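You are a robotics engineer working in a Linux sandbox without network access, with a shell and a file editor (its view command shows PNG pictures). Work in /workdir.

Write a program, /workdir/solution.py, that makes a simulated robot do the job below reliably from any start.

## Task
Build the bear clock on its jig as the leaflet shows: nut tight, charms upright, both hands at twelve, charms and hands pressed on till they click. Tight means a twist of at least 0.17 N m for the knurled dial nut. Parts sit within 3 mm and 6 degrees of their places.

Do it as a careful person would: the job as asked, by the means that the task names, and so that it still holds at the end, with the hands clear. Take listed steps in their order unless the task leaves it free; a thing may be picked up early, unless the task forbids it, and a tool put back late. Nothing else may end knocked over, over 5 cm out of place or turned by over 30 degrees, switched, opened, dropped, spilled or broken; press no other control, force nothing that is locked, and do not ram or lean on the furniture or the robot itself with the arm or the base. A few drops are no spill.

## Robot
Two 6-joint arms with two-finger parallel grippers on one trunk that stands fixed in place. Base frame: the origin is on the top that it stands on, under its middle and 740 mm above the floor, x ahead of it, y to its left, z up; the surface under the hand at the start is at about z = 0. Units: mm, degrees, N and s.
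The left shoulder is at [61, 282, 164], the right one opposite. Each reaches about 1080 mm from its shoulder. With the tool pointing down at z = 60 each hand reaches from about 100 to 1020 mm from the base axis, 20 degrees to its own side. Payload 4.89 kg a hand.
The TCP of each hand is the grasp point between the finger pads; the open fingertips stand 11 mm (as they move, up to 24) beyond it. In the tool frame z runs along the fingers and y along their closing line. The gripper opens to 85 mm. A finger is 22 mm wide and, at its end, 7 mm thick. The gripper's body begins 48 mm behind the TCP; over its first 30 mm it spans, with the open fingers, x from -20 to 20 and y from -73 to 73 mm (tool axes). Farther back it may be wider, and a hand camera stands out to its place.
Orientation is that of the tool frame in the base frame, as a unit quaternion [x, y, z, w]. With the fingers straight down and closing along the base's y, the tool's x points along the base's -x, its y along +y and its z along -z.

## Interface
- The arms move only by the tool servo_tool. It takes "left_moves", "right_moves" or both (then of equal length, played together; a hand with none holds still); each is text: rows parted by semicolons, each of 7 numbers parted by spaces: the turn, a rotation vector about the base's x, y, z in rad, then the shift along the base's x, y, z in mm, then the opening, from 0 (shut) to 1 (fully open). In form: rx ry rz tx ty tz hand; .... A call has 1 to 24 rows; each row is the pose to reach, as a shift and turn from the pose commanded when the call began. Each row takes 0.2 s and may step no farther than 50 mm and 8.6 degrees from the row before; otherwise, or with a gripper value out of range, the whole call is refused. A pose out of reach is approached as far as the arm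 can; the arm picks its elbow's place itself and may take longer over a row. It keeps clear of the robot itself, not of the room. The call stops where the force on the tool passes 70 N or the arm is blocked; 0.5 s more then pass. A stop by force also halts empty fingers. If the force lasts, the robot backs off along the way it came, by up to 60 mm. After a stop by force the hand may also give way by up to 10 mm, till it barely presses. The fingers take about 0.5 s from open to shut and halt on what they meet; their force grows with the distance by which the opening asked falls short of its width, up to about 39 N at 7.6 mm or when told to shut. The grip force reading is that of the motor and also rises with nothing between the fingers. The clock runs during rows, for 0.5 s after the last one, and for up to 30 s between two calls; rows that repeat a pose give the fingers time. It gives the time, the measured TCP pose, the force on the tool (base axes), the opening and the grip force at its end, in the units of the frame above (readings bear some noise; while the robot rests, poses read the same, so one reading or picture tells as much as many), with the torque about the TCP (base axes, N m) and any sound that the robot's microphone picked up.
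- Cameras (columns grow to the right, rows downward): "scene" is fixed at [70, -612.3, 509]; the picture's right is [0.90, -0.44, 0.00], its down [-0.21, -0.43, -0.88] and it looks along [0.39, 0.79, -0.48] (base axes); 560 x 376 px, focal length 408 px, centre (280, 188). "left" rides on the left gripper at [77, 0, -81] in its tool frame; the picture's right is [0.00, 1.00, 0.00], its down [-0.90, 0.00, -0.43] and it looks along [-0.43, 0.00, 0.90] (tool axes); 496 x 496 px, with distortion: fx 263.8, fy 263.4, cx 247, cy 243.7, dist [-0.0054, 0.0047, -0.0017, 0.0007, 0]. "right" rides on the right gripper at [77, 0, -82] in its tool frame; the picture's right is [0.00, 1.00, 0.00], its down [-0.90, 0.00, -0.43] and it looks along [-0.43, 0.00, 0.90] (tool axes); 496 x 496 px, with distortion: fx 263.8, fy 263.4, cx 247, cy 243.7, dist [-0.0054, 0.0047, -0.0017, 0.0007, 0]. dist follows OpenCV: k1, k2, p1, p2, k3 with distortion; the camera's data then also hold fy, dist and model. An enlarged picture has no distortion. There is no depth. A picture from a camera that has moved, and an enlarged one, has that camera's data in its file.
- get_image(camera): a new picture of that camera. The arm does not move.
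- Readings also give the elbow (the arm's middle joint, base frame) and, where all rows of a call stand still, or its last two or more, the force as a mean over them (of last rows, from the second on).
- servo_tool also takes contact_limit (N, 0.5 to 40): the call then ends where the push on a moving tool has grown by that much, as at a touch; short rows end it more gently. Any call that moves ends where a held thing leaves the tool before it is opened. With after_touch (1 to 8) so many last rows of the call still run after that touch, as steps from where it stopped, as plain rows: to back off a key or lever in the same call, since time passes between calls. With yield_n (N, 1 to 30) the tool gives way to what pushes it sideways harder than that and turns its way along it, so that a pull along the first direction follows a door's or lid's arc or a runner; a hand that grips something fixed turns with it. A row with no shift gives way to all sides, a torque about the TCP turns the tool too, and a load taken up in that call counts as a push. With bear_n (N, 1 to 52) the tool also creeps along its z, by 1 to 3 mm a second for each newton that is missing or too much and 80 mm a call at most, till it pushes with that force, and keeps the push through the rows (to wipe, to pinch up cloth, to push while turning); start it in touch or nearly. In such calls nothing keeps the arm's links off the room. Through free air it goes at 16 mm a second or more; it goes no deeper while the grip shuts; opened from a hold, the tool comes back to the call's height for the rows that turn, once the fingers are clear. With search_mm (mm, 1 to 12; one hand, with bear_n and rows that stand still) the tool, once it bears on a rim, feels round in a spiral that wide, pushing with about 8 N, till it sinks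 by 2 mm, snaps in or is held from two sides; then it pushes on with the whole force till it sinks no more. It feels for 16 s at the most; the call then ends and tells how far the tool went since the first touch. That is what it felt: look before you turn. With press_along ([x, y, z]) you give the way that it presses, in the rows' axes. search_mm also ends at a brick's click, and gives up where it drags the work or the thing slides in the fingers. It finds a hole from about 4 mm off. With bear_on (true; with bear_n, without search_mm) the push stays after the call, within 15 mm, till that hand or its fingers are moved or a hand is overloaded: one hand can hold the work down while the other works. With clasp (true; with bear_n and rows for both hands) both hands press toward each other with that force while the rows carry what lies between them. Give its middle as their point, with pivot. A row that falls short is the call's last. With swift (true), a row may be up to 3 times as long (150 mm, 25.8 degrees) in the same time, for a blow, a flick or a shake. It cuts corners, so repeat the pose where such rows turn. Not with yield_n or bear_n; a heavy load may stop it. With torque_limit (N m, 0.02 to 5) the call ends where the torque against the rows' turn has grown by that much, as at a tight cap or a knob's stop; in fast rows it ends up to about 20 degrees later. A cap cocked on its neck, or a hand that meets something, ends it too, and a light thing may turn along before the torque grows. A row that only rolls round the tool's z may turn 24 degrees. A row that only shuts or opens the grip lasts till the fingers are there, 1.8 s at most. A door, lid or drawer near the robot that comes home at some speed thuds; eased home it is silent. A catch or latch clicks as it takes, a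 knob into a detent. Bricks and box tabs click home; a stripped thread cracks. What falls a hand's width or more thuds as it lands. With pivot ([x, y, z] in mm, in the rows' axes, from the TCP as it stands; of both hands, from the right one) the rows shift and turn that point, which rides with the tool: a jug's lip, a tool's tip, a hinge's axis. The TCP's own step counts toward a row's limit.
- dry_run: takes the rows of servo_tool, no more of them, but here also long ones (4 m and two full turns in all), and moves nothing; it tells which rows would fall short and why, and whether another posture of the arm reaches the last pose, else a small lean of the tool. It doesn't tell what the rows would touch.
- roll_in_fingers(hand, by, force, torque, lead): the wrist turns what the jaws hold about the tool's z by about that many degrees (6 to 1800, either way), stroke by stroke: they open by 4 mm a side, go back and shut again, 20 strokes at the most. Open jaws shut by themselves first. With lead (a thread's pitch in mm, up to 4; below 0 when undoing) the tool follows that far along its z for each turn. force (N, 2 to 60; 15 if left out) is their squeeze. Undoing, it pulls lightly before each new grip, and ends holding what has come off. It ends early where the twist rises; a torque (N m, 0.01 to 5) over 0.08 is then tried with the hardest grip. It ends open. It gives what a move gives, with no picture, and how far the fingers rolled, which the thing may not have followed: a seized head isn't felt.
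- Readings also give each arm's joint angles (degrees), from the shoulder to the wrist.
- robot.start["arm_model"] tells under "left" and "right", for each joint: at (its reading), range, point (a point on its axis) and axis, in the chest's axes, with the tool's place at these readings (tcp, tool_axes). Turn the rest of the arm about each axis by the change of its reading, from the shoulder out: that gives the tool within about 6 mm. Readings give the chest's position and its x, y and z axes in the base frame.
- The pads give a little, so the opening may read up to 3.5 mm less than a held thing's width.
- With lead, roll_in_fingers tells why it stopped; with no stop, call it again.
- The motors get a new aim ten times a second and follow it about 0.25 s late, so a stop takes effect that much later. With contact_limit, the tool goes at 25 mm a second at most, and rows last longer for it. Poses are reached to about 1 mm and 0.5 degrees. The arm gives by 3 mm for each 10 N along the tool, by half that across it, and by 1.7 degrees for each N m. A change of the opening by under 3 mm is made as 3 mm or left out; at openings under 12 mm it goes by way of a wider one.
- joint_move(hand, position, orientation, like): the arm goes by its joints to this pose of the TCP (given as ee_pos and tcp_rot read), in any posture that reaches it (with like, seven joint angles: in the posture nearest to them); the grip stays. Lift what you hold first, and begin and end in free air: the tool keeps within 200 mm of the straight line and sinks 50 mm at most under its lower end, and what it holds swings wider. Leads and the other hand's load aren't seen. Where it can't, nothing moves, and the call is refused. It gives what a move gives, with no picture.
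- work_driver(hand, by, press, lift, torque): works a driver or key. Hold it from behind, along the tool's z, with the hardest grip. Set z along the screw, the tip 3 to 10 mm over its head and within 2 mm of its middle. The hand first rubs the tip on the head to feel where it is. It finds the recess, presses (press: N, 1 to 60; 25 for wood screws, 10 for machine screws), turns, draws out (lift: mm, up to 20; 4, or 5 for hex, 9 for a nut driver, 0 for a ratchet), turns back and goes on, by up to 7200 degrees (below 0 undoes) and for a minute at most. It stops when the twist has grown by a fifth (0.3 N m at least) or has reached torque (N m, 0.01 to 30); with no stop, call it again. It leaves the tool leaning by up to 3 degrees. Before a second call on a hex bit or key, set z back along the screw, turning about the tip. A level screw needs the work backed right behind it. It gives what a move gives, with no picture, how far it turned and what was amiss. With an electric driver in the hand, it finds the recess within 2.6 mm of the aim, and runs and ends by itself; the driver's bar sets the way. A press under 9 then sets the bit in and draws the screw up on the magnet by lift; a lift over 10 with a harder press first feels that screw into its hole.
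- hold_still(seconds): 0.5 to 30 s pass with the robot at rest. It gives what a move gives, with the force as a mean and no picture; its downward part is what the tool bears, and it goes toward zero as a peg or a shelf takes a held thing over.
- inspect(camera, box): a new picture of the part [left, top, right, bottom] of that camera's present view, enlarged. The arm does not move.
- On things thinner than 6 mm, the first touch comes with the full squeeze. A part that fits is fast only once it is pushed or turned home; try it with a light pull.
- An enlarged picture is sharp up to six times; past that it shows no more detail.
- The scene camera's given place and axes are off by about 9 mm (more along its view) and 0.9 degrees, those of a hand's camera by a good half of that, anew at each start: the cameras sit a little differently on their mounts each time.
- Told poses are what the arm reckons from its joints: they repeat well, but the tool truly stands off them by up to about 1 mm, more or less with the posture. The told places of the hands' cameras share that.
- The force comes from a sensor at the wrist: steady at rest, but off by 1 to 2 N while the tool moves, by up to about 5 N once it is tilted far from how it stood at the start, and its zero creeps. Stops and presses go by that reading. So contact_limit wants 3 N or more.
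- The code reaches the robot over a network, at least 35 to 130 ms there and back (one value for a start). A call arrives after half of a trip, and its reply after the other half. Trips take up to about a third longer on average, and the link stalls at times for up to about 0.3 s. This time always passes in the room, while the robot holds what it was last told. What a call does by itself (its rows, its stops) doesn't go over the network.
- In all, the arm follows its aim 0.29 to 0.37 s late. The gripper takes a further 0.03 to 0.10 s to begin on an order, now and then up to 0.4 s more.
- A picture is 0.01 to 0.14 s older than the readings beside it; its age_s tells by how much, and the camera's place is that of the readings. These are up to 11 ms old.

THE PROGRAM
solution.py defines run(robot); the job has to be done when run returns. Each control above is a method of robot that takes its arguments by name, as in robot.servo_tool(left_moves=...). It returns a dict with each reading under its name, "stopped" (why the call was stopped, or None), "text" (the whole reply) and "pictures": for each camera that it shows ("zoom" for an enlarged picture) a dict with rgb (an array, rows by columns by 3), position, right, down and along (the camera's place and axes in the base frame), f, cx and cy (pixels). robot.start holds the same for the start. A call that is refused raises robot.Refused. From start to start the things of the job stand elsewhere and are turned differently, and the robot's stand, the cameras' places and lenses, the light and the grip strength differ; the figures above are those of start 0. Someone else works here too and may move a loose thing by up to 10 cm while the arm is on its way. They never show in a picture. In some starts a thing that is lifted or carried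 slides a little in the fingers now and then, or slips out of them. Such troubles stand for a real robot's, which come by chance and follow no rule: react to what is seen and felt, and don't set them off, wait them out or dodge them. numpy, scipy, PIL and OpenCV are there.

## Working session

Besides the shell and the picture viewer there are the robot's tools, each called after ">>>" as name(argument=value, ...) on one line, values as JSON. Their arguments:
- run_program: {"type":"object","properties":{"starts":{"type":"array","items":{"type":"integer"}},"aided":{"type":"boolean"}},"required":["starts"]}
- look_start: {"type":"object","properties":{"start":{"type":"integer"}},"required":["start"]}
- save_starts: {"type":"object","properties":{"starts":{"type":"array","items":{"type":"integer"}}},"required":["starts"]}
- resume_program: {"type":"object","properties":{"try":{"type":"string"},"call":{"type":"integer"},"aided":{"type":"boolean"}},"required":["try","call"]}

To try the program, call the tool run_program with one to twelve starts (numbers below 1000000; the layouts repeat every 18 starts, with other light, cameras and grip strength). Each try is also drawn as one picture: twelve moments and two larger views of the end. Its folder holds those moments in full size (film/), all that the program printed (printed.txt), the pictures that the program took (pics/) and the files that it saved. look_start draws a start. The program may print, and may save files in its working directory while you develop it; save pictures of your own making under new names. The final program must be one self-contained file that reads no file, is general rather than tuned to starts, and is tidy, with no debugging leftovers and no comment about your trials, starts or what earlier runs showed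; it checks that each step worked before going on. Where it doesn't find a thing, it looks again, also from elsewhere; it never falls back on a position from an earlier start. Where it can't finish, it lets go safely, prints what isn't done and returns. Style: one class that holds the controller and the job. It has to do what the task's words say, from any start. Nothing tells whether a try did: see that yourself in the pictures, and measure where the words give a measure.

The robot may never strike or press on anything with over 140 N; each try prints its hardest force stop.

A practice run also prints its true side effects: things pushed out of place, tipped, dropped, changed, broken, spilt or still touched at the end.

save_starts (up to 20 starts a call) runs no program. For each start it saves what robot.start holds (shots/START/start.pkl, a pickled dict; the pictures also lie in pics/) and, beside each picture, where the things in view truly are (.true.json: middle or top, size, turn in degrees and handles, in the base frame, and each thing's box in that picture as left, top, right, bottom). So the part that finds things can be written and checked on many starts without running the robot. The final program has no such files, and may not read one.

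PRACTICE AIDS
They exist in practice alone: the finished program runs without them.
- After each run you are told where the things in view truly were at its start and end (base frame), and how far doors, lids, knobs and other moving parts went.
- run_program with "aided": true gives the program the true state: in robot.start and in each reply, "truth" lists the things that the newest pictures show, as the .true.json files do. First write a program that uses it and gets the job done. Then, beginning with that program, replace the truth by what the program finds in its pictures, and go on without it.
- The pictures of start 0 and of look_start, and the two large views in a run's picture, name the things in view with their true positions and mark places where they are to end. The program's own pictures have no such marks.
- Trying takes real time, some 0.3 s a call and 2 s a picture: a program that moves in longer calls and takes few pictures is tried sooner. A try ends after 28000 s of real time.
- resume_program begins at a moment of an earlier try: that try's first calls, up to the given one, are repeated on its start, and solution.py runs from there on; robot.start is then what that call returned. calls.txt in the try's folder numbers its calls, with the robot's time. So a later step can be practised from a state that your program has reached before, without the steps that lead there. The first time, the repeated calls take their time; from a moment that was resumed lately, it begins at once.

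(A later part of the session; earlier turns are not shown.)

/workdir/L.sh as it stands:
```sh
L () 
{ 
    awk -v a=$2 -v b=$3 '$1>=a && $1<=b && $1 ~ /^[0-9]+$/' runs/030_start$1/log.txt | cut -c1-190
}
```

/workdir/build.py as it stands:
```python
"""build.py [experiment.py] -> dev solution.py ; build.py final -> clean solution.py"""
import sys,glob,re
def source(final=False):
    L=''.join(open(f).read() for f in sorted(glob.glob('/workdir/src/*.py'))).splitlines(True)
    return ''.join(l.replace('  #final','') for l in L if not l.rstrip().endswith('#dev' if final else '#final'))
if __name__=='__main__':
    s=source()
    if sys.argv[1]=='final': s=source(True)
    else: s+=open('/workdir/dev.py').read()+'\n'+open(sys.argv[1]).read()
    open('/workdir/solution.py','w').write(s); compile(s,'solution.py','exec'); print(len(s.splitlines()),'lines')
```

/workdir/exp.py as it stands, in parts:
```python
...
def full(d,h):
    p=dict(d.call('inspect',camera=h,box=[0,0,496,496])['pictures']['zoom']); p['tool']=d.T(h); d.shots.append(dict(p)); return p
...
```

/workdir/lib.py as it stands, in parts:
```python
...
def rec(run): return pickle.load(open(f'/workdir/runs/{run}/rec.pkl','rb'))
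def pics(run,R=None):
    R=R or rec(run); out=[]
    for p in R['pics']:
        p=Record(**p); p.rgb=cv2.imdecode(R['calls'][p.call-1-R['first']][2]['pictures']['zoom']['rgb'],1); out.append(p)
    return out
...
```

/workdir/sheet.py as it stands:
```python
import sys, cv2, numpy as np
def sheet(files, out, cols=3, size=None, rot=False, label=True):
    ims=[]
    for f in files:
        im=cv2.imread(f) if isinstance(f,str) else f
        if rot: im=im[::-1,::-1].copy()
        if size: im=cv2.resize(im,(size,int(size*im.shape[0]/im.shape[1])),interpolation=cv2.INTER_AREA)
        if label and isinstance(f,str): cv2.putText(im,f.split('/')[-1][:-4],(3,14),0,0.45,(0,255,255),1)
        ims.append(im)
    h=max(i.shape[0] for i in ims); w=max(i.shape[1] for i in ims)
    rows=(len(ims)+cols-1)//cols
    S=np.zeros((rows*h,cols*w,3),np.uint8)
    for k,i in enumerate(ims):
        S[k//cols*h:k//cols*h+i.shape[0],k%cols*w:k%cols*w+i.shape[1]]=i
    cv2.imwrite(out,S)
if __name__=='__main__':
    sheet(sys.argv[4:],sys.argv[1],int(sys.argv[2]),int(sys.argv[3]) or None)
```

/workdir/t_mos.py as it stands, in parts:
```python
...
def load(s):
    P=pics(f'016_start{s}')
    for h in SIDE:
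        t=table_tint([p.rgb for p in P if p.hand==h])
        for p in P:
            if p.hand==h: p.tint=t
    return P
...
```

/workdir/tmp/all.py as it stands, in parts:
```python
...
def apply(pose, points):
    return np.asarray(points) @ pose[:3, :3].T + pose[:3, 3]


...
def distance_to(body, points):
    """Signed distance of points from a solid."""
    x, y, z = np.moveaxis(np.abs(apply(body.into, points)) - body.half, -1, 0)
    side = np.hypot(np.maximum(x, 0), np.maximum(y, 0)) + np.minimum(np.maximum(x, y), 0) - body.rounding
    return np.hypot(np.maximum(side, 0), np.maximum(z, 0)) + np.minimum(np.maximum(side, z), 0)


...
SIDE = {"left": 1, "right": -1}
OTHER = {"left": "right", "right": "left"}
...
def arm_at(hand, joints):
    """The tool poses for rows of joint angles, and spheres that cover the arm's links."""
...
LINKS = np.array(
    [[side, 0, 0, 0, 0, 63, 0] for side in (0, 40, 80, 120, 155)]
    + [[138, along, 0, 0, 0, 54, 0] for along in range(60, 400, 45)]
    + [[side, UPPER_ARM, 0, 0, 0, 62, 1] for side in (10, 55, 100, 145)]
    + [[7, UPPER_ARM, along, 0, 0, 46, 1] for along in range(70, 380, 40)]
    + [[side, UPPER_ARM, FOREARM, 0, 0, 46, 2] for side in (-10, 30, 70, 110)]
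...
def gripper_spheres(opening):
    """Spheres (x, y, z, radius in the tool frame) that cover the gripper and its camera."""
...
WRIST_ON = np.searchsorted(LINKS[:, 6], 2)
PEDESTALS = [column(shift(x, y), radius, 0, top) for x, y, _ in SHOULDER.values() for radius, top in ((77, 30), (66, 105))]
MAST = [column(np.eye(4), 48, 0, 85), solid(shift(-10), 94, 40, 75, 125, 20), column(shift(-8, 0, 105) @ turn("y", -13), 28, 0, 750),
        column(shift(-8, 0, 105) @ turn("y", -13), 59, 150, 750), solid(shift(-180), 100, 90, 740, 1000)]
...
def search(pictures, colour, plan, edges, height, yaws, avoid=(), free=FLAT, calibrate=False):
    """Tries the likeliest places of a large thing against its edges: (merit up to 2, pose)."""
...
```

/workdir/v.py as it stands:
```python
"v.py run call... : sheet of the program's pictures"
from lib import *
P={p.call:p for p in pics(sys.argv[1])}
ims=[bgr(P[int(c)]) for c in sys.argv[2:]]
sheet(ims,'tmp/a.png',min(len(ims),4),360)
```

```bash
cd /workdir; export OMP_NUM_THREADS=1; cat > t_self.py <<'E'
from lib import *
import re
def gaps(h,q,qo,w=40):
    tools,links=arm_at(h,q); g=gripper_spheres(w)
    C=np.vstack([links[0],apply(tools[0],g[:,:3])]); R=np.r_[LINKS[:,5],g[:,3]]; link=np.r_[LINKS[:,6],np.full(len(g),4)]
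    out={}
    for n,B in (('ped',PEDESTALS),('mast',MAST)):
        for j,b in enumerate(B):
            d=distance_to(b,C)-R; d[:5]=999
            if n=='ped': d[:WRIST_ON if (j<2)==(h=='left') else 0]=999
            out[n+str(j)]=(round(d.min()),int(d.argmin()))
    o=arm_at(OTHER[h],qo)[1][0]; d=np.linalg.norm(C[:,None]-o,axis=2)-R[:,None]-LINKS[:,5]
    out['other']=(round(d.min()),tuple(map(int,np.unravel_index(d.argmin(),d.shape))))
    d=np.linalg.norm(C[:,None]-C,axis=2)-R[:,None]-R; d[~((link[:,None]<=1)&(link-link[:,None]>=2))]=999
    out['self']=(round(d.min()),tuple(map(int,np.unravel_index(d.argmin(),d.shape))))
    return {k:v for k,v in sorted(out.items(),key=lambda kv:kv[1][0])[:3]}
if __name__=='__main__':
  for d in sorted(glob.glob('/workdir/runs/0[23]*_start*')):
    if not os.path.exists(d+'/rec.pkl') or d[-12:]<'/024': continue
    R=pickle.load(open(d+'/rec.pkl','rb')); seen=set()
    for i,(n,a,r) in enumerate(R['calls']):
        t=r.get('text','') if isinstance(r,dict) else ''
        m=re.search(r'(left|right) hand out of reach[^\n]*',t)
        if m and n=='servo_tool':
            h=m.group(1); s=re.findall(r'row (\d+): ([^;]*); short by ([\d.]+) mm and ([\d.]+)',m.group(0))
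            if s and 'body' in s[-1][1] and int(s[-1][0])>=a[h+'_moves'].count(';')-5*('contact_limit' in a):
                q=np.delete(r[h+'_joint angles'],2); qo=np.delete(r[OTHER[h]+'_joint angles'],2); key=tuple((q/8).round())
                if key not in seen: seen.add(key); print(d[-11:],i+1+R['first'],h,q.round().astype(int),gaps(h,q,qo,r[h+'_gripper_width']))
E
python3 t_self.py | cut -c1-200 | head -40
```

```text
/024_start5 534 right [  71   60   34  104   95 -136] {'mast3': (-7, 16), 'mast2': (24, 16), 'other': (77, (37, 0))}
/024_start7 238 right [70 64 21 85 89 90] {'mast3': (-3, 16), 'mast2': (28, 16), 'other': (38, (104, 0))}
/024_start7 246 right [ 70  61  36 100  80 -74] {'mast3': (-4, 16), 'other': (26, (63, 0)), 'ped1': (27, 61)}
/024_start7 248 right [ 70  61  36 100  80 -74] {'mast3': (-4, 16), 'other': (26, (63, 0)), 'ped1': (27, 61)}
/024_start7 253 right [ 70  63  34  98  80 -83] {'mast3': (-5, 16), 'mast2': (26, 16), 'ped1': (31, 61)}
/024_start7 266 right [70 64 20 84 89 89] {'mast3': (-3, 16), 'mast2': (28, 16), 'other': (38, (104, 0))}
/024_start7 282 right [ 70  63  32  96  80 -86] {'mast3': (-5, 16), 'mast2': (26, 16), 'ped1': (33, 61)}
/024_start7 290 right [  78   35  104  176  101 -166] {'mast3': (30, 29), 'ped1': (32, 80), 'mast2': (37, 29)}
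/024_start7 464 right [70 64 20 84 89 90] {'mast3': (-3, 16), 'mast2': (28, 16), 'other': (39, (104, 0))}
/024_start7 508 right [ 70  66  26  91  80 -90] {'mast3': (-5, 16), 'mast2': (26, 16), 'ped1': (41, 61)}
/024_start7 612 right [ 70  61  36 100  80 -78] {'mast3': (-4, 16), 'mast2': (27, 16), 'ped1': (28, 61)}
030_start61 244 right [ 67  56  47 109  71 -71] {'mast3': (19, 16), 'ped1': (32, 61), 'other': (34, (62, 0))}
030_start61 250 right [ 62  56  59 124  51 102] {'ped0': (33, 80), 'ped1': (37, 80), 'other': (44, (104, 0))}
030_start61 270 right [ 68  66  30  93  70 -99] {'mast3': (9, 16), 'ped0': (33, 39), 'ped1': (38, 39)}
030_start61 348 right [  68   69   24   88   71 -105] {'mast3': (5, 16), 'ped0': (28, 39), 'mast2': (36, 16)}
030_start61 555 right [ 62  56  60 125  51 104] {'ped0': (32, 80), 'ped1': (37, 80), 'other': (44, (104, 0))}
030_start71 440 left [ 64   8 153 106 140 -29] {'self': (27, (24, 105)), 'ped0': (31, 95), 'ped1': (32, 100)}
```

```bash
cd /workdir; export OMP_NUM_THREADS=1; cat > t_self2.py <<'E'
from t_self import *
out=[]
for d in sorted(glob.glob('/workdir/runs/0[23]*_start*')):
    if not os.path.exists(d+'/rec.pkl') or d[-12:]<'/024': continue
    R=pickle.load(open(d+'/rec.pkl','rb'))
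    for i,(n,a,r) in enumerate(R['calls']):
        if n=='servo_tool':
          for h in SIDE:
            if h+'_moves' in a:
                q=np.delete(r[h+'_joint angles'],2); w=r[h+'_gripper_width']
                tools,links=arm_at(h,q); g=gripper_spheres(w); C=np.vstack([links[0],apply(tools[0],g[:,:3])]); Rr=np.r_[LINKS[:,5],g[:,3]]
                D=np.min([distance_to(b,C)-Rr for b in PEDESTALS],0); n0=len(LINKS)
                parts=dict(wrist=D[WRIST_ON:n0].min(),tip=D[n0:][g[:,3]<5].min(),finger=D[n0:][g[:,3]==7.5].min(),link=D[n0:][g[:,3]==15].min(),cam=D[n0:][g[:,3]>20].min())
                if min(parts.values())<38: out.append((min(parts.values()),d[-11:],i+1+R['first'],h,{k:round(v) for k,v in parts.items()},'body' in r['text']))
seen=set()
for o in sorted(out):
    k=(o[1],tuple(v//4 for v in o[4].values()))
    if k not in seen: seen.add(k); print(*o[1:])
E
python3 t_self2.py | cut -c1-200 | head -30
```

```text
Traceback (most recent call last):
  File "/workdir/t_self2.py", line 10, in <module>
    q=np.delete(r[h+'_joint angles'],2); w=r[h+'_gripper_width']
                ~^^^^^^^^^^^^^^^^^^^
TypeError: tuple indices must be integers or slices, not str
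```

```bash
cd /workdir; export OMP_NUM_THREADS=1; sed -i "s/if n=='servo_tool':/if n=='servo_tool' and isinstance(r,dict):/" t_self2.py; python3 t_self2.py | cut -c1-200 | head -30
```

```text
/028_start6 404 left {'wrist': 72, 'tip': 19, 'finger': 34, 'link': 45, 'cam': 51} False
/028_start6 405 left {'wrist': 72, 'tip': 21, 'finger': 34, 'link': 46, 'cam': 51} False
/028_start6 461 right {'wrist': 44, 'tip': 29, 'finger': 29, 'link': 21, 'cam': 41} False
030_start61 654 left {'wrist': 76, 'tip': 22, 'finger': 33, 'link': 40, 'cam': 49} False
/028_start6 462 right {'wrist': 44, 'tip': 34, 'finger': 33, 'link': 23, 'cam': 41} False
030_start61 655 left {'wrist': 76, 'tip': 25, 'finger': 35, 'link': 41, 'cam': 49} False
/028_start6 460 right {'wrist': 53, 'tip': 32, 'finger': 38, 'link': 26, 'cam': 53} False
030_start61 413 right {'wrist': 31, 'tip': 36, 'finger': 36, 'link': 26, 'cam': 102} False
030_start61 411 right {'wrist': 42, 'tip': 35, 'finger': 44, 'link': 26, 'cam': 111} False
030_start71 481 right {'wrist': 51, 'tip': 43, 'finger': 46, 'link': 27, 'cam': 117} False
030_start61 412 right {'wrist': 33, 'tip': 36, 'finger': 36, 'link': 27, 'cam': 103} False
/024_start7 542 right {'wrist': 63, 'tip': 38, 'finger': 38, 'link': 27, 'cam': 125} True
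/024_start7 607 right {'wrist': 64, 'tip': 38, 'finger': 38, 'link': 27, 'cam': 125} True
/024_start7 356 right {'wrist': 32, 'tip': 35, 'finger': 36, 'link': 27, 'cam': 103} False
/024_start7 451 right {'wrist': 65, 'tip': 39, 'finger': 39, 'link': 28, 'cam': 126} True
/024_start7 357 right {'wrist': 33, 'tip': 37, 'finger': 37, 'link': 28, 'cam': 103} False
/024_start7 612 right {'wrist': 62, 'tip': 38, 'finger': 39, 'link': 28, 'cam': 125} True
030_start61 348 right {'wrist': 60, 'tip': 28, 'finger': 44, 'link': 41, 'cam': 131} True
030_start58 780 right {'wrist': 53, 'tip': 40, 'finger': 45, 'link': 28, 'cam': 120} False
030_start58 645 right {'wrist': 52, 'tip': 40, 'finger': 45, 'link': 29, 'cam': 119} False
/024_start7 582 right {'wrist': 66, 'tip': 38, 'finger': 39, 'link': 29, 'cam': 128} True
/024_start7 254 right {'wrist': 57, 'tip': 35, 'finger': 39, 'link': 29, 'cam': 123} True
/024_start7 581 right {'wrist': 65, 'tip': 39, 'finger': 40, 'link': 29, 'cam': 127} False
/024_start7 355 right {'wrist': 44, 'tip': 37, 'finger': 46, 'link': 29, 'cam': 114} False
/024_start7 743 right {'wrist': 56, 'tip': 34, 'finger': 40, 'link': 30, 'cam': 122} True
/024_start7 742 right {'wrist': 59, 'tip': 37, 'finger': 40, 'link': 30, 'cam': 125} True
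/024_start7 642 right {'wrist': 62, 'tip': 39, 'finger': 40, 'link': 30, 'cam': 127} False
/024_start7 280 right {'wrist': 64, 'tip': 39, 'finger': 40, 'link': 30, 'cam': 129} False
030_start71 501 left {'wrist': 62, 'tip': 43, 'finger': 40, 'link': 30, 'cam': 68} True
030_start71 567 left {'wrist': 62, 'tip': 44, 'finger': 41, 'link': 30, 'cam': 68} True
```

```bash
cd /workdir; grep -l dry_run runs/*/calls.txt | head; grep -rh -A3 "would fall short" runs/*/printed.txt runs/*/log.txt 2>/dev/null | cut -c1-400 | head -12; cat dev.py | head -90; cat e_job.py
```

```text
runs/007_start12/calls.txt
runs/017_start1/calls.txt
DRY [260. 420.  90.] ['stopped', 'text', 'left hand would fall short', 'pictures'] left hand would fall short: row 2 (row 2: the arm would meet the robot's body; short by 171.0 mm and 0.0 degrees; another posture of the arm reaches the last pose) 0.3
DRY [230. 420.  90.] ['stopped', 'text', 'left hand would fall short', 'pictures'] left hand would fall short: row 1, 2 (row 1: the arm would meet the robot's body; short by 24.0 mm and 0.0 degrees; no clear posture reaches the last pose from here; it does with the tool turned by [0.0, 15.0, 0.0] degrees about the base axes) 0.5
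[  44.26468738  -11.11111009  108.5802193    85.46816644   73.88144016
 -127.44071278]
[ 13.22043851 -65.14504579 139.10726714  70.06319688  60.23103571
--
DRY [60.  0. 30.] ['stopped', 'text', 'right hand would fall short', 'pictures'] right hand would fall short: row 2 (row 2: the arm would meet the robot's body; short by 45.0 mm and 0.0 degrees; no clear posture reaches the last pose from here; it does with the tool turned by [-9.0, 12.0, 0.0] degrees about the base axes) 0.3
DRY [ 60. 100.  30.] ['stopped', 'text', 'every row is in reach', 'pictures'] every row is in reach 0.2
DRY [   0. -100.   30.] ['stopped', 'text', 'right hand would fall short', 'pictures'] right hand would fall short: row 2 (row 2: the arm would meet the robot's body; short by 32.0 mm and 0.0 degrees; no clear posture reaches the last pose from here) 0.3


# ---- development harness
import pickle as _pk, time as _tm, traceback as _tb, os as _os
np.set_printoptions(precision=2, suppress=True, linewidth=170)
class _Rec:
    def __init__(s, r):
        s.r = r; s.start = r.start; s.Refused = r.Refused; s.calls = []; s.n = s.first = 0; s.truth = r.start.get('truth')
    def __getattr__(s, name):
        def f(**k):
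            s.n += 1
            try: rep = getattr(s.r, name)(**k)
            except s.Refused as e:
                s.calls.append((name, k, ('refused', str(e)))); raise
            lite = {a: b for a, b in rep.items() if a != 'pictures'}
            lite['pictures'] = {c: {a: (cv2.imencode('.png', np.asarray(b))[1] if a == 'rgb' else b) for a, b in p.items()} for c, p in (rep.get('pictures') or {}).items()}
            s.calls.append((name, k, lite)); return rep
        return f
def _note(self, *a):
    with open('log.txt', 'a') as f: print('%4d %6.1f' % (self.robot.n, self.state['clock']), *[round(float(x), 2) if isinstance(x, (float, np.floating)) else x for x in a], file=f)
def _keep(self, p, target):
    p.tint = self.tint[p.hand]; p.call = self.robot.n; p.target = target; p.tag = getattr(self, 'tag', '')
    _PICS.append({k: v for k, v in vars(p).items() if k != 'rgb'})
def _snap(self, name):
    d = {k: v for k, v in vars(self).items() if k not in ('robot', 'state', 'overviews', 'bench', 'steps')}; d['where'] = self.tool(self.active)[:3, 3]
    if not _os.path.exists('bench.pkl'): _pk.dump([Record(**{k: (v.astype(np.float16) if k == 'colours' else v) for k, v in vars(p).items() if k not in ('smooth', 'fields', 'rgb')}) for p in self.bench], open('bench.pkl', 'wb'))
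    _pk.dump(d, open('state_%d.pkl' % self.robot.n, 'wb')); self.note('=====', name)
_PICS = []
FIRST_CALL = 0
ClockBuilder.note = _note; ClockBuilder.keep = _keep; ClockBuilder.snap = _snap
def _dump(r):
    st = {a: b for a, b in r.start.items()}
    _pk.dump(dict(start=st, calls=r.calls, pics=_PICS, first=r.first), open('rec.pkl', 'wb'))
def _show(T): return '(%.1f %.1f %.1f yaw %.1f tilt %.1f)' % (*T[:3, 3], yaw_of(T), tilt_of(T))
def run(robot):
    r = _Rec(robot); t = _tm.process_time()
    try: experiment(r)
    except Exception:
        print(_tb.format_exc()[-900:])
    finally:
        _dump(r); print('cpu %.0f s' % (_tm.process_time() - t))
def experiment(r):
    import glob
    now=r.start
    if now['clock']>0:
        for f in sorted(glob.glob('/workdir/runs/*/log.txt'),reverse=True):
            hit=[l.split() for l in open(f) if '=====' in l and abs(float(l.split()[1])-now['clock'])<0.3]
            d=_os.path.dirname(f)
            if hit and (not RESUME or RESUME in d):
                st=_pk.load(open('%s/state_%s.pkl'%(d,hit[0][0]),'rb'))
                if np.abs(st.pop('where')-now[st['active']+'_ee_pos']).max()>1: continue
                r.start=dict(now,pictures=_pk.load(open(d+'/rec.pkl','rb'))['start']['pictures']); b=ClockBuilder(r)
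                vars(b).update(st); b.bench=_pk.load(open(d+'/bench.pkl','rb')); r.n=r.first=int(hit[0][0]); print('from',d,hit[0]); break
        else: print('no state',now['clock']); return
        b.at_rest=False; b.room['mast']=MAST
        if FLIP: b.nut_face=np.array([0,0,-1.])
        b.overviews={h:[np.full((64,64,3),np.exp([4.8+b.tint[h][0],4.8,4.8-b.tint[h][1]])-4,np.float32).repeat(40,0).repeat(40,1)] if h in b.tint else b.overviews[h] for h in SIDE}
    else: b=ClockBuilder(r); b.tag='survey'
    if UNTIL:
        every=list(b.steps()); b.steps=lambda: every[:UNTIL]
    b.build()
    print('done',len(b.done),'clock',b.state['clock'])
RESUME=None; UNTIL=0; FLIP=0
```

```bash
cd /workdir; . ./L.sh; L 62 100 170; echo; L 69 575 680 | head -50
```

```text
 103  168.8 spindle 0.57 (-0.6 0.1 0.5 yaw 0.4 tilt 0.0)
 109  177.7 dial again 0.78 (275.2 613.8 52.1 yaw -83.8 tilt 19.8)
 109  177.7 dial grip left True (-78.8 89.8 11.2 yaw 131.2 tilt 0.0)
 113  183.0 dial standoff 1.0 (275.5 614.3 51.7 yaw -83.7 tilt 19.9)
 115  186.4 down [ 0.36  0.25 -0.17] False
 116  187.9 shut 54.0 54.0
 130  221.2 dial again 0.16 (274.9 331.4 26.7 yaw -1.9 tilt 5.1)
 130  221.2 dial [0.0, 0.0, 0.0] (0.0 0.0 0.0 yaw 0.0 tilt 0.0)
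 148  254.5 dial [0.0, 0.0, 0.0] (0.0 0.0 0.0 yaw 0.0 tilt 0.0)
 167  290.9 dial [0.0, 0.0, 0.0] (0.0 0.0 0.0 yaw 0.0 tilt 0.0)

 576 1074.7 down [-0.   -0.12 -0.  ] False
 577 1076.0 shut 29.2 29.14
 581 1083.8 held 0.88 0.88 [-1.08  0.68 -0.04] [ 0.   -0.   -0.51]
 582 1083.8 base 0.88 (255.0 310.2 72.0 yaw -89.3 tilt 0.0)
 588 1095.0 pushed 22 [ 0.01 -0.01 -1.76] [] .01]
 589 1098.1 pushed 32 [-0.09 -0.01 -2.26] ['snap'] ipper_width: 29.2
 593 1103.1 base 0.83 (255.3 310.6 71.9 yaw -89.3 tilt 0.0)
 594 1103.1 seated star 0.82 (-0.0 0.0 1.5 yaw -0.3 tilt 0.0)
 594 1103.1 PRESS ON
 597 1111.2 pushed 38 [-0.03 -0.01 -0.05] ['snap', 'pop', 'snap'] _gripper_width: 6.8
 601 1115.2 base 0.84 (255.3 310.5 71.9 yaw -89.3 tilt 0.0)
 602 1115.2 seated star 0.83 (-0.0 0.0 0.4 yaw -0.3 tilt 0.0)
 602 1115.2 ===== hour hand
 603 1118.4 MOVE FAILED right None 6.76 0.32  -0.133, 0.159]
 609 1125.7 examined hour hand [483.12   4.08  10.84] 2 0.95 ('(462.9 3.5 -0.2 yaw -81.6 tilt 0.0)', np.float64(-0.2))
 609 1125.7 grip right True cost 3.63 dir 66 pitch 0.0 own 3.4
 613 1132.3 standoff 0.89 (463.2 3.8 0.0 yaw -81.6 tilt 0.0) [0.26 0.28 0.  ]
 615 1135.7 down [ 0.33  0.15 -0.47] False
 616 1137.1 shut 15.2 15.93
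 620 1142.8 held 0.91 0.91 [-0.16  0.23 -1.09] [ 0.   -0.    7.64]
 621 1142.8 base 0.97 (254.3 310.4 71.9 yaw -89.2 tilt 0.0)
 627 1154.4 pushed 22 [ 0.01  0.22 -0.33] ['snap'] gripper_width: 15.2
 631 1159.3 base 0.98 (254.5 310.3 72.0 yaw -89.2 tilt 0.0)
 632 1159.3 seated hour hand 0.89 (-0.0 -0.0 -0.2 yaw 2.8 tilt 0.0)
 632 1159.3 ===== minute hand
 638 1170.0 examined minute hand [ 401.1  -153.97   11.94] 2 0.72 ('(405.6 -186.5 -0.1 yaw 18.4 tilt 0.0)', np.float64(-0.1))
 638 1170.0 grip right True cost 4.09 dir 66 pitch 0.0 own 3.4
 642 1175.9 standoff 0.74 (405.6 -186.5 0.0 yaw 18.1 tilt 0.0) [-0.    0.02  0.  ]
 644 1179.1 down [ 0.61  0.22 -0.27] False
 645 1180.5 shut 15.6 15.91
 647 1185.0 MOVE FAILED right stopped in row 12 (right hand): the held thing left the tool; the commanded pose is now the measured one 171.16 28.93 ght_grip_force: 21.0
 647 1185.0 RECOVER minute hand [369.5 183.8 143.1] stopped in row 12 (right hand): the held thing left the tool; the commanded pose is now the measured one
 660 1202.4 examined minute hand [401.95  74.92  11.05] 2 0.81 ('(423.6 106.1 7.3 yaw 143.9 tilt 85.2)', np.float64(-0.6))
 660 1202.4 NO GRIP minute hand (423.6 106.1 7.9 yaw 143.9 tilt 85.2)
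 660 1202.4 NUDGE right (374.8 118.3 29.4 yaw -155.0 tilt 44.0) [ 48.3  -12.94   0.  ]
 667 1220.1 RECOVER minute hand [423.56 106.1    7.91] None
 679 1235.4 examined minute hand [414.21  78.62  11.63] 2 0.52 ('(429.0 103.7 9.2 yaw 148.2 tilt 93.2)', np.float64(-1.5))
```

View /workdir/runs/030_start62/film.png

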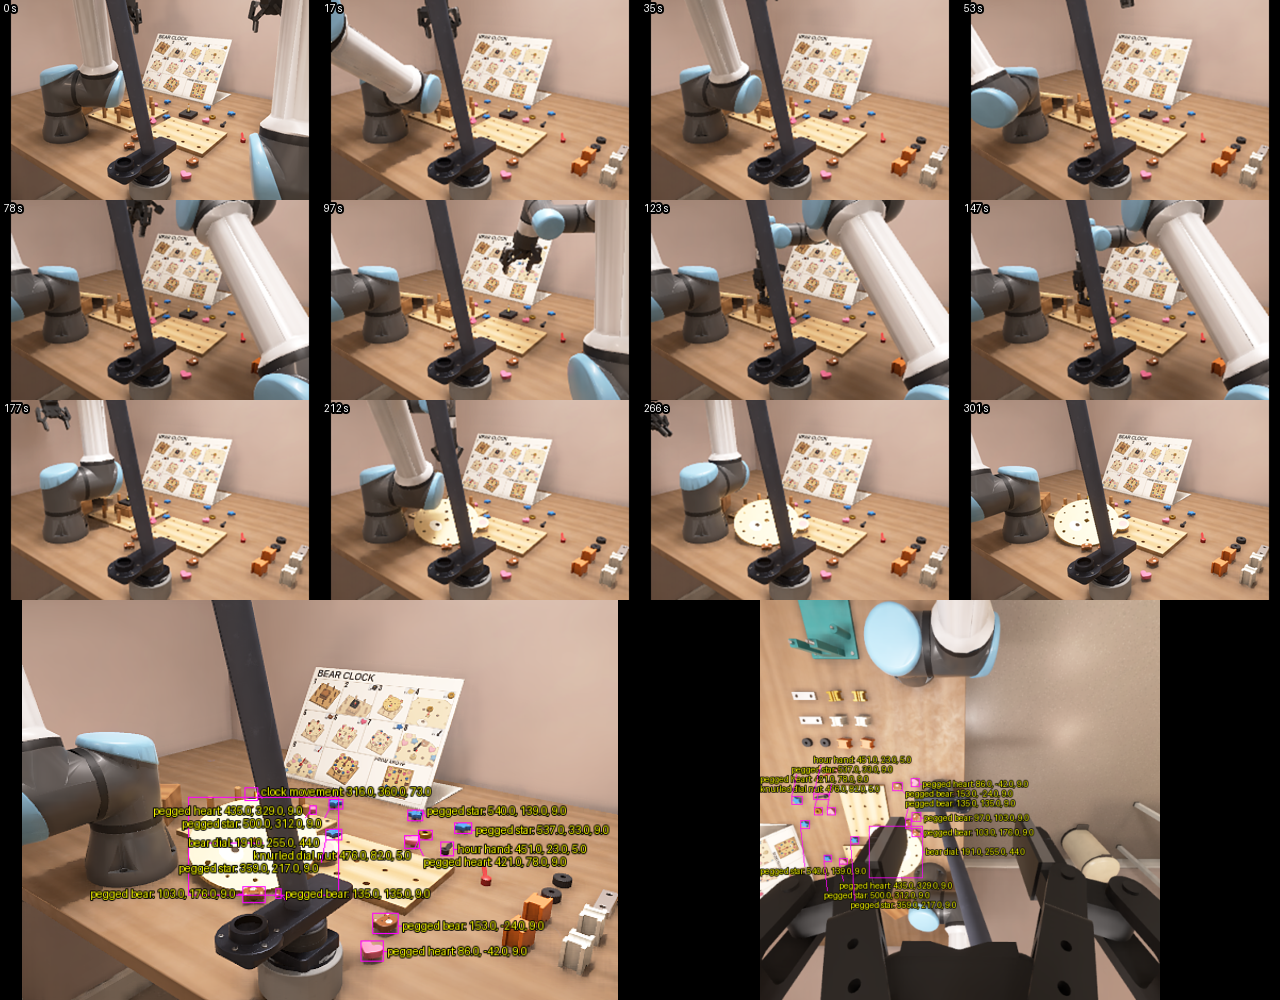

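```bash
cd /workdir; export OMP_NUM_THREADS=1; cat > c.py <<'E'
"c.py run from to : the calls"
import pickle,sys
R=pickle.load(open('/workdir/runs/%s/rec.pkl'%sys.argv[1],'rb'))
for i in range(int(sys.argv[2])-1,int(sys.argv[3])):
    n,a,r=R['calls'][i-R['first']]
    h=a.get('hand') or a.get('camera') or ('left' if 'left_moves' in a else 'right')
    if not isinstance(r,dict): print(i+1,n,r); continue
    print(i+1,n,h[0],a.get(h+'_moves','').count(';')+1,{k:v for k,v in a.items() if 'moves' not in k and k not in('camera','box')} or '',r.get('clock'),r.get(h+'_ee_pos'),r.get(h+'_ft_force'),r.get(h+'_gripper_width'),r.get('heard') or '',(r.get('stopped') or '')[:90])
E
python3 c.py 030_start62 114 130 | cut -c1-200; python3 v.py 030_start62 127 130 133 136 139 142 145 148 || true; python3 - <<'E'
from lib import *
print([p.call for p in pics('030_start62') if p.call>110])
E
```

```text
114 servo_tool l 1  184.2 [360.9, 703.6, 46.6] [0.1, 1.2, 0.4] 80.6  
115 servo_tool l 7 {'contact_limit': 6} 186.4 [354.4, 702.1, 27.6] [0.5, 0.9, 0.0] 80.6  
116 servo_tool l 2  187.9 [354.1, 702.0, 28.1] [-0.3, 0.6, 3.1] 54.0  
117 servo_tool l 22  193.1 [203.2, 541.8, 253.5] [0.9, 3.7, -1.5] 53.6  
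118 servo_tool l 6  195.8 [202.6, 540.7, 343.5] [-0.1, 0.4, -1.8] 52.4  
119 servo_tool l 22  201.3 [240.6, 324.4, 498.3] [0.1, 0.7, -2.3] 52.4  
120 servo_tool l 13  204.7 [211.5, 275.3, 337.5] [-0.2, 0.3, -1.7] 52.4  
121 servo_tool l 6  206.7 [215.0, 278.7, 273.2] [0.1, 0.5, -1.8] 52.4  
122 servo_tool l 16  210.6 [366.3, 412.9, 181.1] [0.2, 0.4, 0.1] 0.0  stopped in row 16 (left hand): the held thing left the tool; the commanded pose is now the
123 servo_tool l 2  212.0 [366.5, 412.8, 181.1] [0.0, 0.3, 0.2] 16.0  
124 servo_tool l 6  214.0 [366.6, 413.0, 231.1] [0.1, -0.1, -0.2] 16.0  
125 servo_tool l 6  216.1 [236.2, 319.2, 339.6] [0.4, -0.5, 0.0] 16.0  
126 hold_still r 1 {'seconds': 0.5} 217.3 [-73.7, -254.2, 637.3] [0.5, -0.4, -0.2] 61.9  
127 inspect l 1  None None None None  
128 servo_tool l 9  220.1 [359.4, 476.5, 294.9] [0.7, 1.2, 0.6] 16.0  
129 hold_still r 1 {'seconds': 0.5} 221.2 [-73.7, -254.2, 637.3] [0.2, 0.0, -0.3] 61.9  
130 inspect l 1  None None None None  
[113, 127, 130, 133, 136, 139, 142, 145, 148, 152, 155, 158, 161, 164, 167]
```

View /workdir/tmp/a.png

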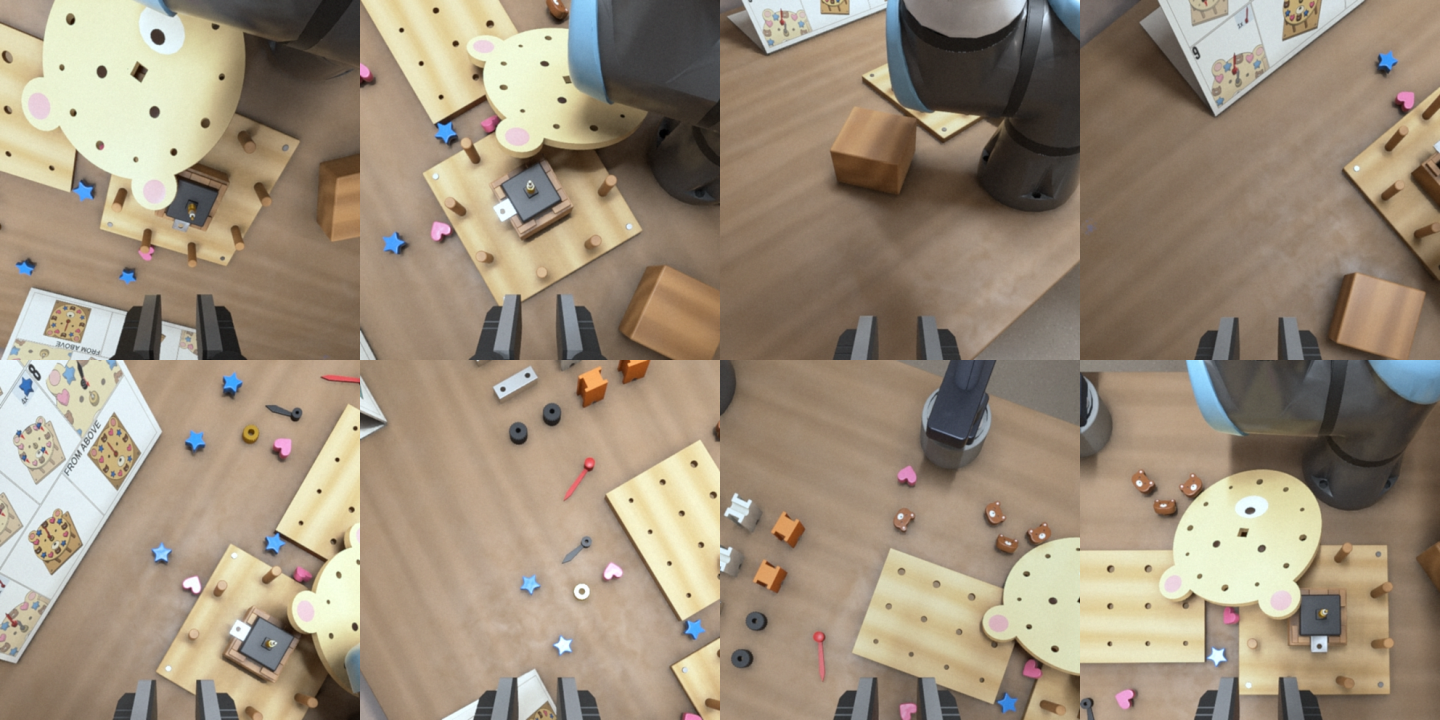

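```bash
cd /workdir; export OMP_NUM_THREADS=1; python3 - <<'E'
import pickle,glob,os,re
for d in sorted(glob.glob('/workdir/runs/0[23]*_start*')):
    if not os.path.exists(d+'/rec.pkl') or os.path.basename(d)<'021': continue
    R=pickle.load(open(d+'/rec.pkl','rb')); L=[l.split(None,2) for l in open(d+'/log.txt') if re.match(r' *\d+ ',l)] if os.path.exists(d+'/log.txt') else []
    step=lambda c:([l[2].strip()[6:] for l in L if '=====' in l[2] and int(l[0])<=c] or ['?'])[-1]
    out=[]
    for i,(n,a,r) in enumerate(R['calls']):
        if isinstance(r,dict):
            c=i+1+R['first']
            if 'left the tool' in str(r.get('stopped')): out.append('SLIP %d %s'%(c,step(c)))
            elif 'thud' in str(r.get('heard')): out.append('thud %d %s'%(c,step(c)))
    for l in L:
        if l[2].startswith('dial grip') and 'True' in l[2]:
            c=int(l[0]); h=l[2].split()[2]; out.append('hinged '+str([r[h+'_gripper_width'] for n,a,r in R['calls'][c+6-R['first']:c+16-R['first']] if isinstance(r,dict) and h+'_gripper_width' in r]))
    print(os.path.basename(d),len(R['calls']),out) if out else 0
E
grep -h "^ *[0-9]* .* held " runs/030*/log.txt | grep -v dial | awk '{gsub(/[][]/," "); d=sqrt($6*$6+$7*$7+$8*$8); a=sqrt($9*$9+$10*$10+$11*$11); if(d>2.2||a>5) print}' | head -30
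```

```text
021_start0 204 ['SLIP 106 dial', 'SLIP 120 dial']
023_start21 146 ['hinged [54.0, 53.7, 53.7, 53.7, 53.7, 53.7, 53.7, 53.7, 53.7]']
023_start3 146 ['hinged [54.0, 53.6, 53.6, 53.6, 53.6, 53.6, 53.6, 53.6, 53.6]']
023_start8 149 ['hinged [53.8, 53.8, 53.4, 53.4, 53.4, 53.4, 53.4, 53.4, 53.4]']
024_start3 719 ['hinged [54.0, 53.6, 53.6, 53.6, 53.6, 53.6, 53.6, 53.6, 53.6]']
024_start6 316 ['SLIP 172 nut']
030_start62 168 ['SLIP 122 dial', 'hinged [54.0, 53.6, 52.4, 52.4, 52.4, 52.4, 0.0, 16.0, 16.0, 16.0]']
030_start65 719 ['SLIP 117 dial']
030_start69 872 ['SLIP 647 minute hand']
030_start71 686 ['SLIP 116 dial']
 393  751.3 held 0.55 0.72  -2.35  0.47  2.86   -0.29 16.13  1.93 
 698 1199.2 held 0.96 0.96  -0.03 -0.52 -0.85    0.   -0.   -5.74 
 264  568.0 held 0.94 0.94   0.88 -0.14 -2.09    0.   -0.   -0.99 
 383  748.5 held 0.7 0.71  -1.32  0.75  1.66    0.07 -1.91 -0.05 
 617 1252.5 held 0.84 0.84  2.49 0.74 0.01   -0.   -0.    0.68 
 658 1310.4 held 0.47 0.75   0.41  1.05 -0.03   -0.18  5.96  1.15 
 489  882.4 held 0.87 0.87  -0.17 -0.23  0.31    0.   -0.   -6.17 
 696 1187.7 held 0.5 0.75   0.74 -1.02 -0.29    0.13 -1.03 -5.65 
 184  265.6 held 0.84 0.84   2.19  0.7  -1.73    0.   -0.   -1.12 
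 353  673.0 held 0.77 0.79   2.31  0.78 -0.78    0.47  0.84 -1.42 
 440  794.2 held 0.97 0.97   1.29  0.69 -0.06   -0.   -0.   -5.38 
 613 1048.0 held 0.9 0.9  -1.33 -0.92 -1.62    0.   -0.    0.08 
 695 1155.3 held 0.73 0.78  -0.59  0.07  0.69   0.05 4.85 3.8  
 286  611.5 held 0.84 0.84   0.06  1.28 -1.96   -0.   -0.    0.34 
 484  928.6 held 0.95 0.95   1.08 -0.08 -0.3    -0.   -0.   -5.66 
 164  246.2 held 0.75 0.75  2.26 0.22 1.47   -0.   -0.   -0.37 
 261  582.3 held 0.85 0.86  -2.21 -0.16  1.21   -0.02 -1.22 -0.17 
 290  621.4 held 0.29 0.67   5.89 -2.33 -0.66     0.21  -0.11 -11.42 
 581 1049.3 held 0.8 0.83  0.67 0.78 2.11   -0.13 -1.12  0.5  
  76  141.4 held 0.62 0.62  -1.07  0.32  3.16   -0.    0.   -0.94 
 185  310.9 held 0.83 0.83   1.18  0.85 -1.71    0.    0.   -0.98 
 385  780.2 held 0.89 0.91   0.32 -0.12  0.48    0.12 -0.67 -9.05 
 620 1142.8 held 0.91 0.91  -0.16  0.23 -1.09    0.   -0.    7.64 
 647 1185.0 MOVE FAILED right stopped in row 12 (right hand): the held thing left the tool; the commanded pose is now the measured one 171.16 28.93 ght_grip_force: 21.0
 647 1185.0 RECOVER minute hand  369.5 183.8 143.1  stopped in row 12 (right hand): the held thing left the tool; the commanded pose is now the measured one
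 524  955.4 held 0.87 0.87  -0.71  2.05 -0.49   0.   0.   1.13 
```

```bash
cd /workdir; export OMP_NUM_THREADS=1; . ./L.sh; python3 c.py 030_start65 113 121 | cut -c1-200; L 65 108 150;  python3 c.py 030_start71 113 118 | cut -c1-200; L 71 105 150
```

```text
113 inspect l 1  None None None None  
114 servo_tool l 1  170.9 [466.1, 537.4, 88.0] [-0.2, -0.9, 0.9] 80.4  
115 servo_tool l 6 {'contact_limit': 6} 172.9 [460.8, 545.3, 70.2] [-0.3, -0.4, 1.5] 80.4  
116 servo_tool l 2  174.4 [460.8, 545.3, 70.6] [-0.7, -0.3, 2.1] 53.7  
117 servo_tool l 14  177.4 [461.1, 544.6, 142.5] [-0.6, -0.3, 0.8] 0.0  stopped in row 13 (left hand): the held thing left the tool; the commanded pose is now the
118 servo_tool l 15  181.2 [346.3, 611.2, 388.8] [-0.3, 0.2, -0.4] 0.0  
119 hold_still r 1 {'seconds': 0.5} 182.2 [-73.4, -254.6, 637.2] [0.3, 0.2, 0.2] 62.1  
120 inspect l 1  None None None None  
121 servo_tool l 9  184.8 [412.5, 805.0, 345.5] [1.7, -0.3, -1.1] 0.0  
 109  163.7 dial again 0.97 (387.3 640.3 70.0 yaw -101.3 tilt 0.0)
 109  163.7 dial grip left False (79.5 90.6 0.5 yaw 48.8 tilt 25.0)
 113  169.8 dial standoff 0.98 (387.4 640.1 69.9 yaw -101.3 tilt 0.0)
 115  172.9 down [ 0.1   0.92 -0.11] False
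 116  174.4 shut 53.7 54.0
 123  185.9 dial again 0.98 (388.2 637.7 70.0 yaw -101.1 tilt 0.1)
 123  185.9 dial grip left False (79.5 90.6 0.5 yaw 48.8 tilt 25.0)
 127  193.2 dial standoff 0.98 (388.4 637.4 69.8 yaw -101.1 tilt 0.0)
 129  196.3 down [ 0.2  -0.33 -0.65] False
 130  197.8 shut 53.7 54.0
 133  202.3 dial held 0.99 (387.9 637.2 129.4 yaw -101.0 tilt 9.8) (0.3 -1.3 -19.9 yaw 0.1 tilt 9.7)
 136  207.4 dial held 0.99 (304.2 359.6 140.9 yaw -90.3 tilt 0.2) (0.4 0.1 -0.1 yaw -0.0 tilt 0.2)
 140  211.5 dial held 0.98 (305.1 360.0 118.9 yaw -90.3 tilt 0.0) (0.1 0.2 -0.4 yaw 0.1 tilt 0.1)
 144  215.1 dial held 0.99 (304.1 359.6 119.1 yaw -89.8 tilt 0.4) (-0.6 -0.5 -0.1 yaw -0.0 tilt 0.1)
 148  220.5 dial held 0.99 (303.8 358.2 92.5 yaw -89.8 tilt 0.2) (0.3 0.0 0.2 yaw 0.0 tilt 0.1)
113 servo_tool l 1  172.7 [334.3, 470.9, 88.5] [-0.6, 0.1, 0.6] 80.0  
114 servo_tool l 7 {'contact_limit': 6} 174.8 [332.9, 479.2, 70.3] [-0.3, 0.1, 0.9] 80.0  
115 servo_tool l 2  176.7 [333.4, 479.3, 70.7] [-0.6, 0.2, 3.7] 53.4  
116 servo_tool l 14  179.6 [333.0, 479.1, 135.8] [-1.1, -0.1, 0.1] 0.0  stopped in row 12 (left hand): the held thing left the tool; the commanded pose is now the
117 servo_tool l 7  181.7 [426.6, 484.8, 325.0] [-0.3, -0.3, 0.6] 0.0  
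118 hold_still r 1 {'seconds': 0.5} 182.7 [-73.9, -254.6, 637.6] [-0.2, 0.3, -0.4] 85.0  
 108  165.2 dial again 0.8 (302.0 596.1 70.0 yaw -124.1 tilt 0.1)
 108  165.2 dial grip left False (79.5 90.6 0.5 yaw 48.8 tilt 25.0)
 112  171.7 dial standoff 0.99 (302.2 596.1 69.8 yaw -124.1 tilt 0.0)
 114  174.8 down [ 0.15 -0.32  0.08] False
 115  176.7 shut 53.4 54.0
 122  187.6 dial again 0.78 (301.0 594.1 70.5 yaw -124.3 tilt 0.7)
 122  187.6 dial grip left False (79.5 90.6 0.5 yaw 48.8 tilt 25.0)
 126  195.1 dial standoff 1.0 (301.0 593.9 70.2 yaw -124.2 tilt 0.7)
 128  198.2 down [0.43 0.19 0.47] False
 129  200.2 shut 53.4 54.0
 132  204.7 dial held 0.99 (300.9 594.5 146.4 yaw -124.1 tilt 1.9) (-0.6 -0.9 -2.8 yaw 0.0 tilt 1.0)
 135  209.3 dial held 0.95 (303.6 360.6 140.9 yaw -89.0 tilt 0.4) (0.2 -0.6 -0.8 yaw 0.1 tilt 0.4)
 139  213.4 dial held 0.96 (305.0 360.3 118.1 yaw -88.9 tilt 0.3) (-0.2 -0.2 -0.4 yaw -0.0 tilt 0.0)
 143  216.9 dial held 0.95 (304.1 360.4 119.4 yaw -88.9 tilt 0.1) (0.0 0.1 -0.2 yaw 0.1 tilt 0.3)
 147  222.2 dial held 0.95 (304.4 359.2 91.5 yaw -88.9 tilt 0.2) (0.1 0.1 -0.3 yaw 0.0 tilt 0.0)
```

```bash
cd /workdir; export OMP_NUM_THREADS=1; python3 - <<'E'
import pickle,glob,os,re
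for d in sorted(glob.glob('/workdir/runs/0[23]*_start*')):
    if not os.path.exists(d+'/rec.pkl') or os.path.basename(d)<'022': continue
    R=pickle.load(open(d+'/rec.pkl','rb')); L=[l.split(None,2) for l in open(d+'/log.txt') if re.match(r' *\d+ ',l)]
    for k,l in enumerate(L):
        if l[2].startswith('dial grip'):
            h=l[2].split()[2]; s=[m for m in L[k:] if m[2].startswith('shut')]
            if not s: continue
            c=int(s[0][0]); r=R['calls'][c-1-R['first']][2]; r2=R['calls'][c-R['first']][2]; dn=[m for m in L[k:] if m[2].startswith('down')][0]
            held=[m[2] for m in L[k:] if m[2].startswith('dial held') or m[2].startswith('dial again')][:2]
            print(os.path.basename(d)[:3],d[-2:],h[0],l[2].split()[3][0],l[2].split()[-1],'F',r[h+'_grip_force'],'w',r[h+'_gripper_width'],r2[h+'_gripper_width'],'fz',r[h+'_ft_force'][2],r2[h+'_ft_force'][2],dn[2][5:-7],[x.split(') (')[-1].strip() if 'held' in x else 'AGAIN' for x in held][:1])
E
```

```text
023 t0 l F 25.0) F 38.9 w 53.6 53.6 fz 3.3 -2.0 [ 0.2  -0.29 -0.01] ['-0.7 -0.0 -16.9 yaw -0.2 tilt 7.8)']
023 21 l T 0.0) F 29.6 w 54.0 53.7 fz 0.6 -1.3 [ 0.66 -0.22  0.44] ['-3.4 -2.8 0.3 yaw -2.2 tilt 0.4)']
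023 t3 l T 0.0) F 34.6 w 54.0 53.6 fz 0.6 -2.0 [ 0.32 -0.12 -0.06] ['-3.2 -3.5 0.3 yaw -2.0 tilt 0.1)']
023 t8 l T 0.0) F 38.5 w 53.8 53.8 fz 0.2 -1.0 [ 0.54 -0.22 -0.  ] ['-4.9 -2.2 20.4 yaw -1.9 tilt 10.8)']
024 t0 l F 25.0) F 38.7 w 53.6 53.6 fz 0.0 -2.4 [0.4  0.18 0.52] ['0.6 -2.4 -9.9 yaw 0.9 tilt 4.3)']
024 t1 l F 25.0) F 29.0 w 53.7 53.7 fz 2.1 -0.7 [ 0.33  0.12 -0.49] ['-0.1 -1.1 -11.9 yaw 0.9 tilt 5.5)']
024 17 l F 25.0) F 30.6 w 53.6 53.6 fz 2.2 -0.7 [ 0.34  0.29 -0.23] ['-1.8 -1.6 -4.9 yaw -0.2 tilt 2.0)']
024 t3 l T 0.0) F 34.3 w 54.0 53.6 fz 0.4 -2.4 [-0.05 -0.58 -0.06] ['-3.6 -3.8 0.5 yaw -2.4 tilt 0.2)']
024 t5 l F 25.0) F 42.5 w 53.6 53.6 fz 2.2 -0.5 [ 0.7  -0.13 -0.17] ['0.3 -1.4 -16.4 yaw -0.1 tilt 7.6)']
024 t6 l F 25.0) F 38.5 w 53.6 53.6 fz 1.4 -3.6 [0.65 0.43 0.55] ['-1.0 -1.9 -8.8 yaw 0.8 tilt 3.7)']
024 t7 l F 25.0) F 34.6 w 53.5 53.5 fz 1.8 -1.1 [-0.56  0.14 -0.12] ['0.0 -1.4 -8.3 yaw 0.4 tilt 3.6)']Traceback (most recent call last):
  File "<stdin>", line 4, in <module>
FileNotFoundError: [Errno 2] No such file or directory: '/workdir/runs/025_start6/log.txt'
```

```bash
cd /workdir; export OMP_NUM_THREADS=1; cat > t_dial.py <<'E'
import pickle,glob,os,re,sys
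for d in sorted(glob.glob('/workdir/runs/%s*_start*'%sys.argv[1])):
    if not os.path.exists(d+'/log.txt'): continue
    R=pickle.load(open(d+'/rec.pkl','rb')); L=[l.split(None,2) for l in open(d+'/log.txt') if re.match(r' *\d+ ',l)]
    for k,l in enumerate(L):
        if l[2].startswith('dial grip'):
            h=l[2].split()[2]; s=[m for m in L[k:] if m[2].startswith('shut')]
            if not s: continue
            c=int(s[0][0]); r=R['calls'][c-1-R['first']][2]; r2=R['calls'][c-R['first']][2]; dn=[m for m in L[k:] if m[2].startswith('down')][0]
            held=[m[2] for m in L[k:] if m[2].startswith('dial held') or m[2].startswith('dial again')][:2]
            print(os.path.basename(d)[:3],d[-2:],h[0],l[2].split()[3][0],l[2].split()[-3],l[2].split()[-1],'F',r[h+'_grip_force'],'w',r[h+'_gripper_width'],r2[h+'_gripper_width'],'fz',r[h+'_ft_force'][2],r2[h+'_ft_force'][2],dn[2][5:-7],[x.split(') (')[-1].strip() if 'held' in x else 'AGAIN' for x in held][:1])
E
python3 t_dial.py 030
```

```text
030 56 l F 48.8 25.0) F 42.9 w 53.6 53.6 fz 2.8 -2.5 [0.72 0.07 0.4 ] ['0.8 -2.2 -6.2 yaw 0.6 tilt 2.5)']
030 58 l F 48.8 25.0) F 43.6 w 53.5 53.5 fz 0.9 -1.3 [-0.18 -0.26  0.47] ['-1.9 -0.3 -0.9 yaw -0.3 tilt 0.2)']
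030 61 l F 48.8 25.0) F 25.7 w 53.5 53.5 fz 3.1 -2.0 [-0.19  0.69  0.16] ['-1.4 -2.2 -13.5 yaw 0.3 tilt 6.2)']
030 62 l T 131.2 0.0) F 28.7 w 54.0 53.6 fz 3.1 -1.5 [ 0.36  0.25 -0.17] ['AGAIN']
030 63 l F 48.8 25.0) F 38.2 w 53.7 53.7 fz 0.2 -2.7 [-0.46  0.02 -0.26] ['-0.4 -1.3 -5.1 yaw 0.2 tilt 2.4)']
030 64 l F 48.8 25.0) F 42.3 w 53.6 53.6 fz 0.4 -2.8 [-0.05  0.13 -0.1 ] ['-0.8 -1.0 -5.4 yaw 0.1 tilt 2.6)']
030 65 l F 48.8 25.0) F 25.8 w 53.7 0.0 fz 2.1 0.8 [ 0.1   0.92 -0.11] ['AGAIN']
030 65 l F 48.8 25.0) F 25.7 w 53.7 53.7 fz 1.9 -1.4 [ 0.2  -0.33 -0.65] ['0.3 -1.3 -19.9 yaw 0.1 tilt 9.7)']
030 67 l F 48.8 25.0) F 39.5 w 53.5 53.5 fz 1.7 -1.8 [ 0.17  0.63 -0.27] ['0.2 -0.1 -4.0 yaw 0.2 tilt 1.5)']
030 68 l F 48.8 25.0) F 28.1 w 53.5 53.5 fz 1.6 -2.2 [ 0.1   0.22 -0.45] ['-1.3 -0.8 -6.3 yaw 0.4 tilt 3.1)']
030 69 l F 48.8 25.0) F 26.8 w 53.6 53.6 fz 2.1 -1.7 [-0.07  0.03  0.19] ['0.5 -0.6 -17.0 yaw 0.5 tilt 8.0)']
030 70 l F 48.8 25.0) F 23.4 w 53.6 53.6 fz 2.3 -2.9 [ 0.27 -0.04  0.37] ['-1.2 -2.6 -10.6 yaw 0.4 tilt 4.6)']
030 71 l F 48.8 25.0) F 41.7 w 53.4 0.0 fz 3.7 0.1 [ 0.15 -0.32  0.08] ['AGAIN']
030 71 l F 48.8 25.0) F 42.0 w 53.4 53.4 fz 3.6 -1.4 [0.43 0.19 0.47] ['-0.6 -0.9 -2.8 yaw 0.0 tilt 1.0)']
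```

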